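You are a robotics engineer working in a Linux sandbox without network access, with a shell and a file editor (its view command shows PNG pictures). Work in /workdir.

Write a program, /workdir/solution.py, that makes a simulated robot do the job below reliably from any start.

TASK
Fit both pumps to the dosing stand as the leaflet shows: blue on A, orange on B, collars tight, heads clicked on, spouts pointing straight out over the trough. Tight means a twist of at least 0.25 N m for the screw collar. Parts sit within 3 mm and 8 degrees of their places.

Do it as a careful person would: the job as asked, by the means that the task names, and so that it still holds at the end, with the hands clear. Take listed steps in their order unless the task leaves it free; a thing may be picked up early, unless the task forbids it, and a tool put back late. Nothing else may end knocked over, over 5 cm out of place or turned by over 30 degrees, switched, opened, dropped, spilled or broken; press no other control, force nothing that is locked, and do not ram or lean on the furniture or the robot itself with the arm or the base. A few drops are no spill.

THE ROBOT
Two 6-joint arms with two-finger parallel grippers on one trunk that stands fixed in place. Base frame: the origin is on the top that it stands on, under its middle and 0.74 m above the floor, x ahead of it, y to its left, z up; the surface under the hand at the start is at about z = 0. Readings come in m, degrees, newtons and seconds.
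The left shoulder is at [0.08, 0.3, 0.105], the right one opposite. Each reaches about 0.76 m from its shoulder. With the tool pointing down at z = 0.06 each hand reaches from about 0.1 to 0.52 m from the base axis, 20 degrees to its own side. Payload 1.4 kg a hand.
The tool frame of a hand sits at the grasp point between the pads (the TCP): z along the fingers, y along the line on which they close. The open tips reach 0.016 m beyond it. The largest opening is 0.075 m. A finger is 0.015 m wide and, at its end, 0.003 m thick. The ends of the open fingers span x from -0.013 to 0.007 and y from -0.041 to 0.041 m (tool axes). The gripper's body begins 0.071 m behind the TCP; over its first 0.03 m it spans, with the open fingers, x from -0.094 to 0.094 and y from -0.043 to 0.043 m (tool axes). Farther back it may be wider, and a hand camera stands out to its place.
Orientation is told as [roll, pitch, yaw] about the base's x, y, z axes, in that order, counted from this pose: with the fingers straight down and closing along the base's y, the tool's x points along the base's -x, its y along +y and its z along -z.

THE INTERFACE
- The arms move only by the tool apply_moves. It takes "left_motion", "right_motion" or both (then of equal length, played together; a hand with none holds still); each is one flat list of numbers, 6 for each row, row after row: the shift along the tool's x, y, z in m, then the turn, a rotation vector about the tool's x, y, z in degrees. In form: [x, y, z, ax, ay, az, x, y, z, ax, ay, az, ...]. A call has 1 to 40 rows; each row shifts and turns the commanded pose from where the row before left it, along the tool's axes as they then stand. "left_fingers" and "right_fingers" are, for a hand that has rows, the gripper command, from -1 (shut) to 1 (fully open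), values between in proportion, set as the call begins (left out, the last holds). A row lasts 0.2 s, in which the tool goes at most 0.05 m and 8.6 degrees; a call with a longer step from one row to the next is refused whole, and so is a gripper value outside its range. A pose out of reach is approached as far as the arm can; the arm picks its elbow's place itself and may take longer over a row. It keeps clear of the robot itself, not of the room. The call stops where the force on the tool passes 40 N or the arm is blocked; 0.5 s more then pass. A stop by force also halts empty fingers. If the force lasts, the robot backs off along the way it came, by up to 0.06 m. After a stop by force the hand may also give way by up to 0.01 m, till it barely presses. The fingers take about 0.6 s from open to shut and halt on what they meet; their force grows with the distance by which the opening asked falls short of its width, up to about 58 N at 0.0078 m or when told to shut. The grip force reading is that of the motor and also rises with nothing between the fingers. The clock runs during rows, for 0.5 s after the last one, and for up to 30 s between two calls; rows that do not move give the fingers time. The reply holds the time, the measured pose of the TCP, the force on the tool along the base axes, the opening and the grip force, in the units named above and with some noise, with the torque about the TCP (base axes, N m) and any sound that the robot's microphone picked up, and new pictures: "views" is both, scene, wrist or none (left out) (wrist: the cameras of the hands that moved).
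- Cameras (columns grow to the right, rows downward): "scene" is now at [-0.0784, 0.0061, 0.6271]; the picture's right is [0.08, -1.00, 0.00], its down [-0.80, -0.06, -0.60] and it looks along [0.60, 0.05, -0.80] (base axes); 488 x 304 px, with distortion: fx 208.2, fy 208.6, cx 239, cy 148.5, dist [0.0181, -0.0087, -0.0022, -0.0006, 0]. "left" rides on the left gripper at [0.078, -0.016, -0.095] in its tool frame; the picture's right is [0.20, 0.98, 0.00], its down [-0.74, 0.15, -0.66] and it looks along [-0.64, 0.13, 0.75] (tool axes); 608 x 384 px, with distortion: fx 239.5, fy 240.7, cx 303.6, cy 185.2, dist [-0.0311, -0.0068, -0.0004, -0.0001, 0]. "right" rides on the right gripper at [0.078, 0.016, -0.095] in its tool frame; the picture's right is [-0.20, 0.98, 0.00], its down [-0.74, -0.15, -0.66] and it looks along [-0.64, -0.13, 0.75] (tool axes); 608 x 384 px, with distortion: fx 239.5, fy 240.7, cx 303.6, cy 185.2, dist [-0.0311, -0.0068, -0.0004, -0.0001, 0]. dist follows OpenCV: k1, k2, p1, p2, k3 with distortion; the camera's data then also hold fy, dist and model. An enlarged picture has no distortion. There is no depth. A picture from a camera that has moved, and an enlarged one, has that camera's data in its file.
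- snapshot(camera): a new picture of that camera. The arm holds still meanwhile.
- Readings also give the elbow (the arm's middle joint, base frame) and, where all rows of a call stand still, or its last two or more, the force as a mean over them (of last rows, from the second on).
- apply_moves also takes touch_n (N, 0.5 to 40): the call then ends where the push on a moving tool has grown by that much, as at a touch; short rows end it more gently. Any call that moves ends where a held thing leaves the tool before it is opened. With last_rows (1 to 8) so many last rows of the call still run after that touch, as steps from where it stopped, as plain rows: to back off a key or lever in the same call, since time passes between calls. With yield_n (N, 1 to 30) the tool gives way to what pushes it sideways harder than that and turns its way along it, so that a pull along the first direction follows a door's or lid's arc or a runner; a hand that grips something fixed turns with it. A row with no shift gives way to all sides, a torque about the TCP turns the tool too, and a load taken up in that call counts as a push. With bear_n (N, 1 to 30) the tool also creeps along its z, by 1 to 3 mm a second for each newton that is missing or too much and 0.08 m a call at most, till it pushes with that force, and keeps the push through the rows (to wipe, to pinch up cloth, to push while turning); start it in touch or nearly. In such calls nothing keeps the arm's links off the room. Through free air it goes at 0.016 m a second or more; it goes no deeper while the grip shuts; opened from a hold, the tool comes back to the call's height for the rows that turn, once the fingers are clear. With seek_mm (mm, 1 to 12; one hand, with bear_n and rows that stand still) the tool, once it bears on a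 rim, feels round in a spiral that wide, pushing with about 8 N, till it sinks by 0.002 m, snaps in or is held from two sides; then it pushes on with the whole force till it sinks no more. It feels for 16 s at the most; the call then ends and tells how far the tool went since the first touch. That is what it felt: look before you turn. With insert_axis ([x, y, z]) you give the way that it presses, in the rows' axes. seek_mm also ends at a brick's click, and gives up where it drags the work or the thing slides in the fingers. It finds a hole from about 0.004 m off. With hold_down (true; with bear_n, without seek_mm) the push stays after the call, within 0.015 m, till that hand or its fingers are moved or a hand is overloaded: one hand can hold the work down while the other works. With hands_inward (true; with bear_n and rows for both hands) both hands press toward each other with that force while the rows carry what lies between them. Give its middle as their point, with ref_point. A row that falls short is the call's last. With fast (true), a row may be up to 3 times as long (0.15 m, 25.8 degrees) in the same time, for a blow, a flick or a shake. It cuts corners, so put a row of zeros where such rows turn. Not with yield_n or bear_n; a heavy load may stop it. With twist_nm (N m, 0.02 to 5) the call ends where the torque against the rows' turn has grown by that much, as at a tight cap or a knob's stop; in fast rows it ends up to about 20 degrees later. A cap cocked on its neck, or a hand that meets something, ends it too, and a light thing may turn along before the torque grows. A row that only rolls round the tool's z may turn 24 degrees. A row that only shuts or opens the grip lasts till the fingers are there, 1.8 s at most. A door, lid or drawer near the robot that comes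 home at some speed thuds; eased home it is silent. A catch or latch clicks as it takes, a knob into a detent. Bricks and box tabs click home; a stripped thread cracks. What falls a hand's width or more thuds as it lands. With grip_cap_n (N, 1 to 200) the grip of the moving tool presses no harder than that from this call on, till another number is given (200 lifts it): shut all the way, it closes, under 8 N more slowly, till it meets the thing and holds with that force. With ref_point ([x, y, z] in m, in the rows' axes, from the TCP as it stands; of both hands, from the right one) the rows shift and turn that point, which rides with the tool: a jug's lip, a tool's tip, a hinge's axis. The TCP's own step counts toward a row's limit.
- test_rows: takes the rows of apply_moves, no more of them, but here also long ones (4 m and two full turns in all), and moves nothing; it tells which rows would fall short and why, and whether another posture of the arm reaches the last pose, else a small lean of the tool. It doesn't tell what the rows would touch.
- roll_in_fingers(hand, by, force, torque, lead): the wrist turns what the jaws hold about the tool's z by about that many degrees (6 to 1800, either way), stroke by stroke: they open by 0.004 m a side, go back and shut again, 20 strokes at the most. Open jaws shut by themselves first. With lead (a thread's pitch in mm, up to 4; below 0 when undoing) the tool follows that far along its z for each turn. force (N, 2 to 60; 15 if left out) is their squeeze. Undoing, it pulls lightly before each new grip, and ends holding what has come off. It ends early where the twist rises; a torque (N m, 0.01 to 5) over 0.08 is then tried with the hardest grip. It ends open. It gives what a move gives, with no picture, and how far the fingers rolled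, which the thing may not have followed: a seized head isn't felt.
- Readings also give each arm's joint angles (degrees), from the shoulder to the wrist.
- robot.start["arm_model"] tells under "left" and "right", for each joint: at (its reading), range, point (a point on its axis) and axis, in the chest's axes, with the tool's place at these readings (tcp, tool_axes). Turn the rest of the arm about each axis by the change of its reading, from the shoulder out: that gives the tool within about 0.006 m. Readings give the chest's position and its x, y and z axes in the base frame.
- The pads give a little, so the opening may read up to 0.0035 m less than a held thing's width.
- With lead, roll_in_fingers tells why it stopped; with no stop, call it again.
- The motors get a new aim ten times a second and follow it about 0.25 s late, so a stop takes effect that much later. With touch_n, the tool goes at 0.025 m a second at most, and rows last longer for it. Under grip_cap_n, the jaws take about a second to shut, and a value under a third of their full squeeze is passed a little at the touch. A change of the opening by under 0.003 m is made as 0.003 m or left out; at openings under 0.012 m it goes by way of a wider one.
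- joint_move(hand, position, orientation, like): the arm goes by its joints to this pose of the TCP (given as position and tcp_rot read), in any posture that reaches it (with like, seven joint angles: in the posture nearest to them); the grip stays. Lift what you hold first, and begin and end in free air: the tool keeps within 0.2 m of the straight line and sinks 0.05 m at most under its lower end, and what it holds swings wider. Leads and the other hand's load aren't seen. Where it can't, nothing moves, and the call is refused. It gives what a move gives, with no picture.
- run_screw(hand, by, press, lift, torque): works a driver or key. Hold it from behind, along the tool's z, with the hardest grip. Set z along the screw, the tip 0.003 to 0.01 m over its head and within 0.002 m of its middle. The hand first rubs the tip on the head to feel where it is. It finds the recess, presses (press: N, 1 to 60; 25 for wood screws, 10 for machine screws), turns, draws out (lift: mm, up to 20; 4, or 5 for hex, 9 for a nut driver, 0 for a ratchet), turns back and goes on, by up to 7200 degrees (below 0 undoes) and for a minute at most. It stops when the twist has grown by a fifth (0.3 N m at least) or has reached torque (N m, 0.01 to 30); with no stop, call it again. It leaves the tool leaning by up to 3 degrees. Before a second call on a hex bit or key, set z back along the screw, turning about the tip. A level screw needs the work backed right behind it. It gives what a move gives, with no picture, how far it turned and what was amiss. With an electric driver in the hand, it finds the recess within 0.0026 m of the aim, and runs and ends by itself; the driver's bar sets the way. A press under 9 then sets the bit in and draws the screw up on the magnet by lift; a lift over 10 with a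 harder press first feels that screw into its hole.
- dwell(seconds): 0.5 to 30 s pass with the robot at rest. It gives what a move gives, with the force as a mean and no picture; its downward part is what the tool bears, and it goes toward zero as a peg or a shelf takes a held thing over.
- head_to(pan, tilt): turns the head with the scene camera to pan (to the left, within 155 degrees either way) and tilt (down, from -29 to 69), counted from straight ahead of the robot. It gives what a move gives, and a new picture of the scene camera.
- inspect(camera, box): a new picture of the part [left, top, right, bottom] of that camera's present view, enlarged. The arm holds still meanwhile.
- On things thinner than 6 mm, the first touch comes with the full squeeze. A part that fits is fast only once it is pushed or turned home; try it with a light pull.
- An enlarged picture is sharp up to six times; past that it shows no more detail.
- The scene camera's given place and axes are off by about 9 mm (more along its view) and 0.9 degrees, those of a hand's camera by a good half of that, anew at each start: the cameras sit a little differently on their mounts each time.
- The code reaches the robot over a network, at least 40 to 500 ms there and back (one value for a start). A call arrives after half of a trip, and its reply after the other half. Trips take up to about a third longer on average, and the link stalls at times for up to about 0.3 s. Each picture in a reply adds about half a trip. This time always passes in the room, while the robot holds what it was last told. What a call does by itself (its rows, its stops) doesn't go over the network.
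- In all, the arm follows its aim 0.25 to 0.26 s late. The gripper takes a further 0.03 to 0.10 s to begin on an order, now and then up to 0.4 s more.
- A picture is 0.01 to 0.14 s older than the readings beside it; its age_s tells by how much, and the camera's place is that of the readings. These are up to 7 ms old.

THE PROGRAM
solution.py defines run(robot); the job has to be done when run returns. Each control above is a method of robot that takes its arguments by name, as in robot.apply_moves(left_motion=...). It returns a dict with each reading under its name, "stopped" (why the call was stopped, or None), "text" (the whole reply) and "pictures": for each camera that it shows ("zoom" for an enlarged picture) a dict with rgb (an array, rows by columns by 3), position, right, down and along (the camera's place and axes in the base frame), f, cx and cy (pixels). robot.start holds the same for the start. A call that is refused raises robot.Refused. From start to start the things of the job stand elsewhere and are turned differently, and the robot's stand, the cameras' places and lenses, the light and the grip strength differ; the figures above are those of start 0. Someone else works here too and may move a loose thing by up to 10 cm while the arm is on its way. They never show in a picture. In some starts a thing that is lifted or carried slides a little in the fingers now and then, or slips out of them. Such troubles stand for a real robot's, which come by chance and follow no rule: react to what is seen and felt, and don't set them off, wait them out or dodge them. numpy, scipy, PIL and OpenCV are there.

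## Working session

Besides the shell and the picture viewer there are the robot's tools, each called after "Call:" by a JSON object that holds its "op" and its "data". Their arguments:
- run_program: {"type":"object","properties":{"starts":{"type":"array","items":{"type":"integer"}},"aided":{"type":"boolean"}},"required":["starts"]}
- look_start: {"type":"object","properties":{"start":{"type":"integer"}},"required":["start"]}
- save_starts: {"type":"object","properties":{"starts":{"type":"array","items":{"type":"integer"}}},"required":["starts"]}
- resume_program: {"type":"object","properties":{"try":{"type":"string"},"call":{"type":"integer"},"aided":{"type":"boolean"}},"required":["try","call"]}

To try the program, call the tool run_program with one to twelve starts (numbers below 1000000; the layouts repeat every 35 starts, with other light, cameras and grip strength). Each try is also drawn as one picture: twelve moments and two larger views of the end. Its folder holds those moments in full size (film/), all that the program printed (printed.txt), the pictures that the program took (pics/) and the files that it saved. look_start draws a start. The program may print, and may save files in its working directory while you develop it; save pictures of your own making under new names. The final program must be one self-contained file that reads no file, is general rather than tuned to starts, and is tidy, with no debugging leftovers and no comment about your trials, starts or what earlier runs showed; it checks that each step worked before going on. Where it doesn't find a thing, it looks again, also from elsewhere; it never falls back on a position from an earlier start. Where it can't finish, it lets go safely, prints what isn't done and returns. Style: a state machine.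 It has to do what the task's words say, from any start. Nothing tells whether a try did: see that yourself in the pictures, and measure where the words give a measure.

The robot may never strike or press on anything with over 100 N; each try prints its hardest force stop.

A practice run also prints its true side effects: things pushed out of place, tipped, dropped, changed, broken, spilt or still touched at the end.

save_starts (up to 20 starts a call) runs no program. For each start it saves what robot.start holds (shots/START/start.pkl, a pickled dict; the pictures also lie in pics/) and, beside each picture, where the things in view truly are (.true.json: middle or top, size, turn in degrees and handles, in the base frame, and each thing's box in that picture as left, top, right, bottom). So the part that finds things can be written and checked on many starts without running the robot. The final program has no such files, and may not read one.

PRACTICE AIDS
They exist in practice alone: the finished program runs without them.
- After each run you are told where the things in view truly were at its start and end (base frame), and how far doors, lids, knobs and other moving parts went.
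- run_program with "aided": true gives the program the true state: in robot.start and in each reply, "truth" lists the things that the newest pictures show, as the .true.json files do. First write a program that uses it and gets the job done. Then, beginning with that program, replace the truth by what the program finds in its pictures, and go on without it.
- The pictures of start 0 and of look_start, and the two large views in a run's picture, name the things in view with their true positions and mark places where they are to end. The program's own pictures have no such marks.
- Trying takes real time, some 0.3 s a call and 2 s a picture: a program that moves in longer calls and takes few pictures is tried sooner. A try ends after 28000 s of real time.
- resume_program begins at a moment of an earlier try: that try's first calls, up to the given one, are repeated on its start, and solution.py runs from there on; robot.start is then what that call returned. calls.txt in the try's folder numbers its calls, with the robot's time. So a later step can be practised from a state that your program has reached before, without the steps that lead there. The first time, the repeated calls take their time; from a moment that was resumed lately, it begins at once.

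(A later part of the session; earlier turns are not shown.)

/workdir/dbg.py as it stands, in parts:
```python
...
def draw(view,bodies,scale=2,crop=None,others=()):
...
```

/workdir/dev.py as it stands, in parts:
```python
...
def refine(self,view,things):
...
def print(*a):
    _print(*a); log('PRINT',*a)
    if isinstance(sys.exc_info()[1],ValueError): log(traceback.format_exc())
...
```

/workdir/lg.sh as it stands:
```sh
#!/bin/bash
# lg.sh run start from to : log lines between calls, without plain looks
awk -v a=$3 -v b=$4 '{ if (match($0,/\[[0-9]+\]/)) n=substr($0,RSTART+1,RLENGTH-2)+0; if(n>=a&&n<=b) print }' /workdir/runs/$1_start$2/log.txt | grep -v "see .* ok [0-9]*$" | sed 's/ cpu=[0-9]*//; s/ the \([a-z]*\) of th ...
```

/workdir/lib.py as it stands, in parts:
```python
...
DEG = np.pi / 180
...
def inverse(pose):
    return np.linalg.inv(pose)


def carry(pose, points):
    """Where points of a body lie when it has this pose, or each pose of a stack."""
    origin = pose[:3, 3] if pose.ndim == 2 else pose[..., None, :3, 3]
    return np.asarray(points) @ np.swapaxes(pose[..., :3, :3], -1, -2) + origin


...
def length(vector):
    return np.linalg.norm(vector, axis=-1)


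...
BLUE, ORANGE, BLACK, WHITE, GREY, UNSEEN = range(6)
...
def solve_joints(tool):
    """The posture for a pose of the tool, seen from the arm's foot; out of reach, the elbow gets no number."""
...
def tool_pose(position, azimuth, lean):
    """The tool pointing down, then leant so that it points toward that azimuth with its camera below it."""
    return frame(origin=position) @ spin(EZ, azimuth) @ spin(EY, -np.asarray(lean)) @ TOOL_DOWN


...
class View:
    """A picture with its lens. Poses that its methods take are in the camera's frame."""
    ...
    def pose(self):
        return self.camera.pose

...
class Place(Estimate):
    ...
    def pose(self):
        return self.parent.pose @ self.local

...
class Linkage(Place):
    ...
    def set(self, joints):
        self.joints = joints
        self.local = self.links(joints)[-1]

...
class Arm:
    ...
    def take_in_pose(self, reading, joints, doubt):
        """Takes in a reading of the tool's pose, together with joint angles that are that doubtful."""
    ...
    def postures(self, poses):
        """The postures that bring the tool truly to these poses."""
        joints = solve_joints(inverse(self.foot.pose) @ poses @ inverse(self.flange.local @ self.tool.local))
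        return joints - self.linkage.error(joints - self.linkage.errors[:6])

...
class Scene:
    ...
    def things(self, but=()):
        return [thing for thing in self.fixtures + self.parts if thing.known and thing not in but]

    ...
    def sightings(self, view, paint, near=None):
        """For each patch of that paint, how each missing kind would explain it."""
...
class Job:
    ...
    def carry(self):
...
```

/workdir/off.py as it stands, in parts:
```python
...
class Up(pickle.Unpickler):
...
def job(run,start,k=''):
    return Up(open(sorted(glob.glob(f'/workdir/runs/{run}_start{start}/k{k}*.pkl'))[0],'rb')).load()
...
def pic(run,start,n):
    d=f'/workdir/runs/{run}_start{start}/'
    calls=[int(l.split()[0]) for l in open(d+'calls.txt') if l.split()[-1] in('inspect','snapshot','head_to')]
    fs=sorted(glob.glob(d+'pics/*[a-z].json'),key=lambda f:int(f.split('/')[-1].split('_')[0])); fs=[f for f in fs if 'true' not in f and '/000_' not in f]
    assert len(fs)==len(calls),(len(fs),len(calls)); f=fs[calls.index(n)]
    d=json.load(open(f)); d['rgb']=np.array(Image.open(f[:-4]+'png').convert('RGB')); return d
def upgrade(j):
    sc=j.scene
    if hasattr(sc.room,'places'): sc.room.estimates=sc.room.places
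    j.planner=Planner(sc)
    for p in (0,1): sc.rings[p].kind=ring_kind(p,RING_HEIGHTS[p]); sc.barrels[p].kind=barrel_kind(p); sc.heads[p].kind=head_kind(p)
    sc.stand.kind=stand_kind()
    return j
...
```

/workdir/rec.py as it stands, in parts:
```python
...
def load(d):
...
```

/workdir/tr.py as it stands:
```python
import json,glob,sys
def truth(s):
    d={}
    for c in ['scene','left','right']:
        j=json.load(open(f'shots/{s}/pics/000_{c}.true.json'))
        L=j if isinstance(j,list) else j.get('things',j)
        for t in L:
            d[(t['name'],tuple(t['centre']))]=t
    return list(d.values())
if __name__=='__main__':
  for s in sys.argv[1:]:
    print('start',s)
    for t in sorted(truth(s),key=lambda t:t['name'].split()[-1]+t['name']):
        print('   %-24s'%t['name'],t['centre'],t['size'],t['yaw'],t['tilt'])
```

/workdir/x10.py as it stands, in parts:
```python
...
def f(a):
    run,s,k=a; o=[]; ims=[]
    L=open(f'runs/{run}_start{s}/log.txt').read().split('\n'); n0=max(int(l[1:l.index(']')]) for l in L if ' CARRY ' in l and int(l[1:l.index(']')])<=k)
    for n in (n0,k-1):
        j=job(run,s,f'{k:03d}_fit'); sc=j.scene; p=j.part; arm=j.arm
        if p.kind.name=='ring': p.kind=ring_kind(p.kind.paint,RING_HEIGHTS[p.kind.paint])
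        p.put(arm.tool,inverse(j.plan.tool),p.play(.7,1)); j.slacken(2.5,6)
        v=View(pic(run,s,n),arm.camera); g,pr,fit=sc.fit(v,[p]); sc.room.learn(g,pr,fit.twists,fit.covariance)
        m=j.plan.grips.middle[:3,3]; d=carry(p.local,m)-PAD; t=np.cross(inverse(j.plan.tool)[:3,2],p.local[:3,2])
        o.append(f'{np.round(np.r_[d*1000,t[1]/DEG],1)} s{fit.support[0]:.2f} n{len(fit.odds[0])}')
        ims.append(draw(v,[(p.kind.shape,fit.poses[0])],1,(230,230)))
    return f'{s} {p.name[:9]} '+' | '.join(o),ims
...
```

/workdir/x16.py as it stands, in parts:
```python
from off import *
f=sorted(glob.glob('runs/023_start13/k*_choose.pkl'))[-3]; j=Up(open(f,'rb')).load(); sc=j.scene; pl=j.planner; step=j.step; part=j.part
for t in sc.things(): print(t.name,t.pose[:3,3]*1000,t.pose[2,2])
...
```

View /workdir/v/a.jpg

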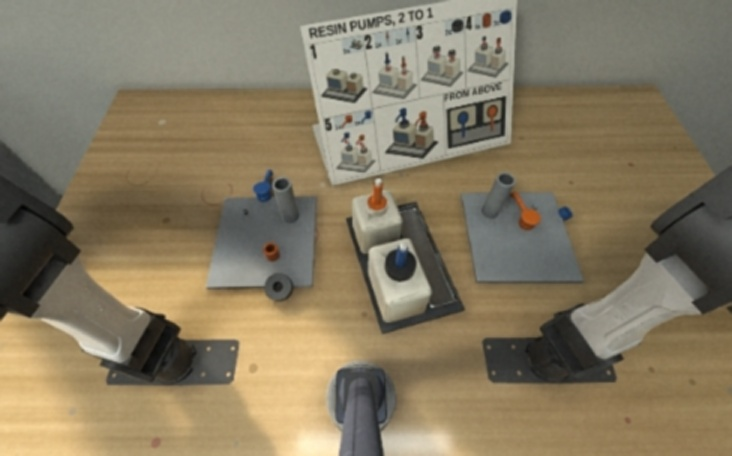

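```bash
cd /workdir && python3 - <<'E'
from off import *
for s in (13,2):
  for f in sorted(glob.glob(f'runs/023_start{s}/k*.pkl'))[:11]:
    j=Up(open(f,'rb')).load(); print(f[-20:],[((c.pose[:3,3]*1000).round(),round(c.pose[2,2],1)) for c in j.scene.collars if c.known])
E
./lg.sh 023 13 0 42; sed -n 8,42p runs/023_start13/calls.txt | awk '{printf "%s:%s ",$1,$NF}'
```

```text
rt13/k027_choose.pkl [(array([ 203., -311.,    7.]), np.float64(1.0)), (array([304.,  20.,  16.]), np.float64(0.1))]
t13/k031_recover.pkl [(array([ 202., -311.,    7.]), np.float64(1.0)), (array([304.,  20.,  16.]), np.float64(0.1))]
rt13/k040_choose.pkl [(array([ 202., -311.,    7.]), np.float64(1.0)), (array([302.,  20.,  15.]), np.float64(0.1))]
/k054_fit_barrel.pkl [(array([ 210., -310.,    7.]), np.float64(1.0)), (array([307.,  22.,  20.]), np.float64(0.2))]
rt13/k092_choose.pkl [(array([ 210., -310.,    7.]), np.float64(1.0)), (array([306.,  22.,  20.]), np.float64(0.2))]
/k109_fit_barrel.pkl [(array([ 206., -311.,    7.]), np.float64(1.0)), (array([305.,  21.,  20.]), np.float64(0.2))]
rt13/k129_choose.pkl [(array([ 205., -311.,    7.]), np.float64(1.0)), (array([303.,  21.,  19.]), np.float64(0.2))]
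/k144_fit_collar.pkl [(array([181., -64., 181.]), np.float64(1.0)), (array([303.,  20.,  19.]), np.float64(0.2))]
rt13/k261_choose.pkl [(array([181., -62., 100.]), np.float64(1.0)), (array([303.,  20.,  19.]), np.float64(0.1))]
t13/k261_recover.pkl [(array([181., -62., 100.]), np.float64(1.0)), (array([303.,  20.,  19.]), np.float64(0.1))]
rt13/k270_choose.pkl [(array([181., -62., 100.]), np.float64(1.0)), (array([303.,  20.,  19.]), np.float64(0.1))]
art2/k027_choose.pkl [(array([ 353., -167.,    5.]), np.float64(1.0)), (array([278., 156.,   8.]), np.float64(1.0))]
/k046_fit_barrel.pkl [(array([ 353., -167.,    5.]), np.float64(1.0)), (array([278., 156.,   8.]), np.float64(1.0))]
art2/k063_choose.pkl [(array([ 353., -167.,    5.]), np.float64(1.0)), (array([278., 155.,   8.]), np.float64(1.0))]
/k079_fit_barrel.pkl [(array([ 353., -167.,    5.]), np.float64(1.0)), (array([278., 156.,   8.]), np.float64(1.0))]
rt2/k084_recover.pkl [(array([ 353., -167.,    5.]), np.float64(1.0)), (array([278., 156.,   8.]), np.float64(1.0))]
/k098_fit_barrel.pkl [(array([ 353., -166.,    5.]), np.float64(1.0)), (array([277., 156.,   8.]), np.float64(1.0))]
art2/k114_choose.pkl [(array([ 353., -166.,    5.]), np.float64(1.0)), (array([278., 156.,   8.]), np.float64(1.0))]
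/k131_fit_collar.pkl [(array([ 352., -167.,    5.]), np.float64(1.0)), (array([301., -10., 181.]), np.float64(1.0))]
art2/k259_choose.pkl [(array([ 353., -168.,    5.]), np.float64(1.0)), (array([302., -13., 101.]), np.float64(1.0))]
/k274_fit_collar.pkl [(array([182., -42., 180.]), np.float64(1.0)), (array([301., -13., 101.]), np.float64(1.0))]
art2/k379_choose.pkl [(array([185., -41., 101.]), np.float64(1.0)), (array([302., -13., 101.]), np.float64(1.0))]
[1] t=1 BEGIN blue barrel w 75.0 F [-0.5 0.2 0. ]
[27] t=79 CHOOSE blue barrel w 75.0 F [1.7 2.3 2. ]
[27] t=79 APPROACH blue barrel w 75.0 F [1.7 2.3 2. ]
 plan left cost 0.2 at [0. 0. 28.] lean 56
 [31] see left f240 ok 5 MISS ['collar']
PRINT Setback with blue barrel: not found where expected: collar
[31] t=99 RECOVER blue barrel w 24.6 F [0.9 -0.2 1.7]
[33] t=103 REVIEW blue barrel w 34.7 F [1.3 0.3 -0.7]
[40] t=112 CHOOSE blue barrel w 34.7 F [-0.4 -2.7 -2.6]
[40] t=112 APPROACH blue barrel w 34.7 F [-0.4 -2.7 -2.6]
 plan left cost 0.7 at [0. 0. 28.] lean 72
8:inspect 9:inspect 10:inspect 11:inspect 12:inspect 13:inspect 14:inspect 15:inspect 16:inspect 17:inspect 18:snapshot 19:apply_moves 20:snapshot 21:apply_moves 22:snapshot 23:apply_moves 24:apply_moves 25:snapshot 26:apply_moves 27:snapshot 28:apply_moves 29:apply_moves 30:apply_moves 31:snapshot 32:apply_moves 33:apply_moves 34:snapshot 35:apply_moves 36:snapshot 37:inspect 38:inspect 39:inspect 40:snapshot 41:apply_moves 42:apply_moves 
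```

```bash
cd /workdir && cat > x17.py <<'E'
from off import *
j=job('023',13,'027'); sc=j.scene; ims=[]
for n in (7,8,16,17):
    for c in sc.collars: c.known=False
    v=View(pic('023',13,n),sc.camera); sc.refine(v,sc.things()); S=sc.sightings(v,BLACK)
    print(n,[(round(s[0],2),(s[2].pose[:3,3]*1000).round().tolist(),round(s[2].pose[2,2],1)) for s in S])
    ims.append(cv2.resize(draw(v,[(s[1].shape,inverse(v.pose)@s[2].pose) for s in S],2),(760,474)))
Image.fromarray(np.vstack([np.hstack(ims[:2]),np.hstack(ims[2:]),np.hstack([np.array(Image.open(f).resize((760,474))) for f in ('runs/023_start13/o031.jpg','runs/023_start2/o084.jpg')])])).save('v/a.png')
E
python3 x17.py
```

```text
7 [(np.float64(0.5), [74.0, -239.0, 7.0], np.float64(0.9)), (np.float64(0.53), [122.0, -29.0, 23.0], np.float64(0.1)), (np.float64(0.43), [188.0, 141.0, 7.0], np.float64(1.0)), (np.float64(0.26), [236.0, 239.0, 33.0], np.float64(-0.1)), (np.float64(0.46), [278.0, -12.0, 3.0], np.float64(1.0))]
8 [(np.float64(0.45), [391.0, 183.0, 16.0], np.float64(0.9)), (np.float64(0.59), [311.0, -3.0, 10.0], np.float64(0.9)), (np.float64(0.48), [187.0, 140.0, 8.0], np.float64(1.0)), (np.float64(0.31), [218.0, 255.0, 30.0], np.float64(0.3)), (np.float64(0.52), [71.0, 242.0, 9.0], np.float64(0.9))]
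16 []
17 [(np.float64(0.52), [251.0, 7.0, 24.0], np.float64(0.1)), (np.float64(0.55), [297.0, 19.0, 23.0], np.float64(0.1)), (np.float64(0.1), [333.0, 147.0, 15.0], np.float64(0.9))]
```

View /workdir/v/a.png

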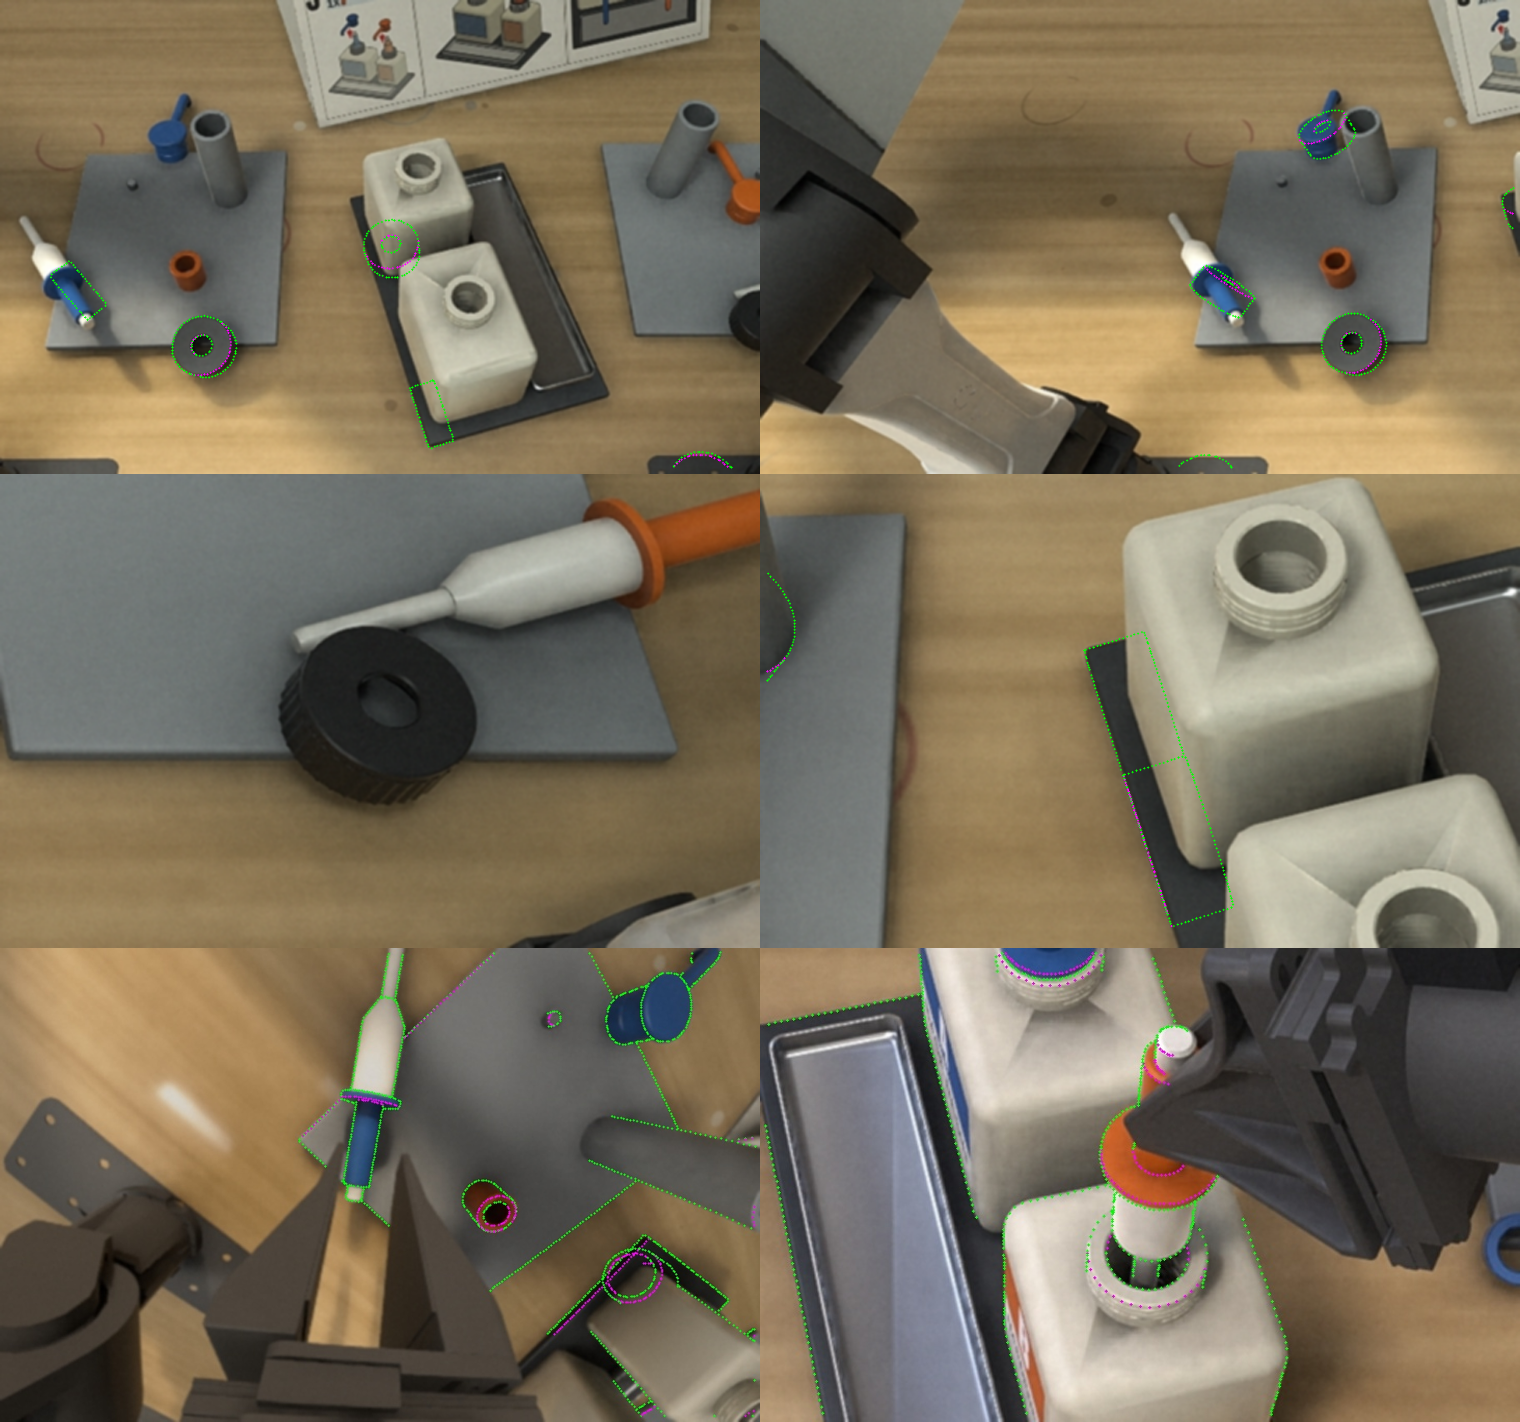

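```bash
cd /workdir && cat > x18.py <<'E'
from off import *
from tr import truth
from multiprocessing import Pool
import lib
def views(run,s):
    d=f'runs/{run}_start{s}/'; f=sorted(glob.glob(d+'k*_choose.pkl'))[0]; k=int(f.split('/k')[1][:3])
    for l in open(d+'log.txt'):
        m=re.match(r'\s+\[(\d+)\] see (\w+) f(\d+)',l)
        if m and 2<int(m[1])<=k:
            j=upgrade(Up(open(f,'rb')).load()); sc=j.scene
            cam=sc.camera if m[2]=='scene' else sc.arms[m[2]=='right'].camera
            for a in sc.arms: a.linkage.set(a.postures(tool_pose((0.14, 0.56 * a.side, 0.2), 72 * DEG * a.side, 20 * DEG)))
            v=View(pic(run,s,int(m[1])),cam)
            if cam.arm:
                R=v.told@inverse(cam.told_mount); cam.arm.take_in_pose(R,solve_joints(inverse(cam.arm.mounting)@R),.2*DEG)
            yield int(m[1]),j,v
def f(a):
    run,s=a; T=[np.array(t['centre']) for t in truth(s) if 'collar' in t['name']]; out=[]
    for n,j,v in views(run,s):
        sc=j.scene
        for c in sc.collars: c.known=False
        sc.refine(v,sc.things()); got=[]
        for score,kind,si,_ in sc.sightings(v,BLACK):
            p=carry(si.pose,kind.anchor); ok=min(length(p-t) for t in T)<.025; got.append(p)
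            out.append((run,s,n,v.camera.name[0],round(v.focal[0]),ok,score,si.pose[2,2],draw(v,[(kind.shape,inverse(v.pose)@si.pose)],min(3,70*length(p-v.pose[:3,3])/v.focal[0]/.047),(130,130))))
    return out
if __name__=='__main__':
    A=[(d.split('/')[1][:3],int(d.split('start')[1])) for d in sorted(glob.glob('runs/02[013]_start*'))]
    R=[x for r in Pool(2).map(f,A,1) for x in r]; pickle.dump(R,open('v/collars.pkl','wb'))
    for name,sel in (('close',lambda r:r[4]>520),('wide',lambda r:r[4]<=520)):
        for ok in (1,0): print(name,ok,np.histogram([r[6] for r in R if sel(r) and r[5]==ok],[0,.2,.3,.4,.5,.55,.6,.66,.7,.8,1.1])[0])
    rows=[sorted([r for r in R if r[5]],key=lambda r:r[6])[:22],sorted([r for r in R if not r[5]],key=lambda r:-r[6])[:22]]; ims=[]
    for r in rows[0]+rows[1]:
        im=cv2.resize(r[8],(130,130)); cv2.putText(im,f'{r[1]}:{r[2]}{r[3]}{r[4]} {r[6]:.2f}',(1,11),0,.4,(255,255,0)); ims.append(im)
    Image.fromarray(np.vstack([np.hstack(ims[i:i+11]) for i in range(0,44,11)])).save('v/a.png')
E
time python3 x18.py
```

```text
multiprocessing.pool.RemoteTraceback: 
"""
Traceback (most recent call last):
  File "/workdir/x18.py", line 19, in f
    for n,j,v in views(run,s):
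                 ~~~~~^^^^^^^
  File "/workdir/x18.py", line 13, in views
    v=View(pic(run,s,int(m[1])),cam)
           ~~~^^^^^^^^^^^^^^^^^
  File "/workdir/off.py", line 14, in pic
    assert len(fs)==len(calls),(len(fs),len(calls)); f=fs[calls.index(n)]
           ^^^^^^^^^^^^^^^^^^^
AssertionError: (0, 2695)
"""

The above exception was the direct cause of the following exception:

Traceback (most recent call last):
  File "/workdir/x18.py", line 29, in <module>
    R=[x for r in Pool(2).map(f,A,1) for x in r]; pickle.dump(R,open('v/collars.pkl','wb'))
                  ~~~~~~~~~~~^^^^^^^
AssertionError: (0, 2695)

real	3m12.229s
user	5m49.068s
sys	0m3.305s
```

View /workdir/v/a.png

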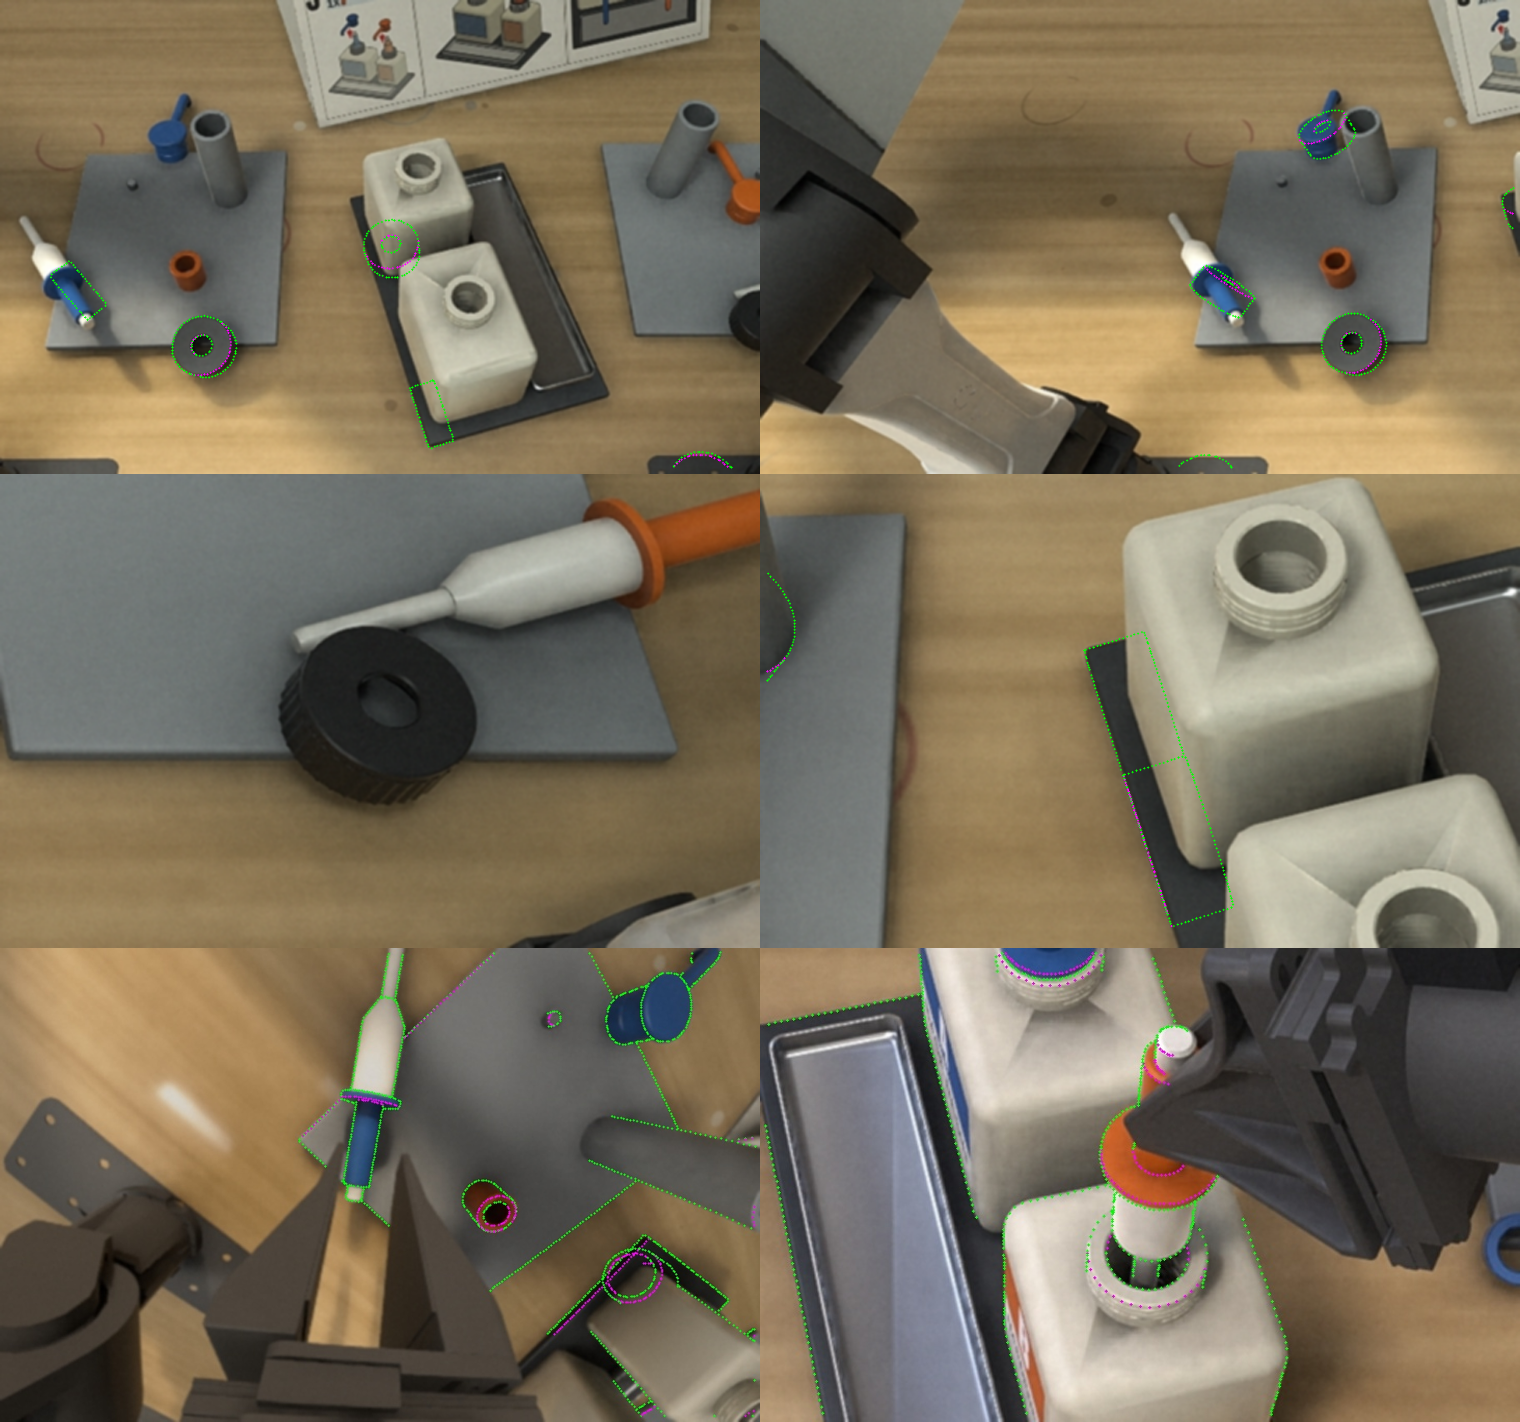

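```bash
cd /workdir && wc -l src/*.py && cat cfg.json
```

```text
   110 src/10_geometry.py
   113 src/20_mesh.py
    87 src/25_models.py
   122 src/27_robot_model.py
   223 src/30_vision.py
   177 src/35_finder.py
   191 src/40_belief.py
   194 src/45_arm.py
   200 src/50_scene.py
   338 src/60_planner.py
   521 src/70_job.py
  2276 total
{"keep":["choose","press","recover"]}
```

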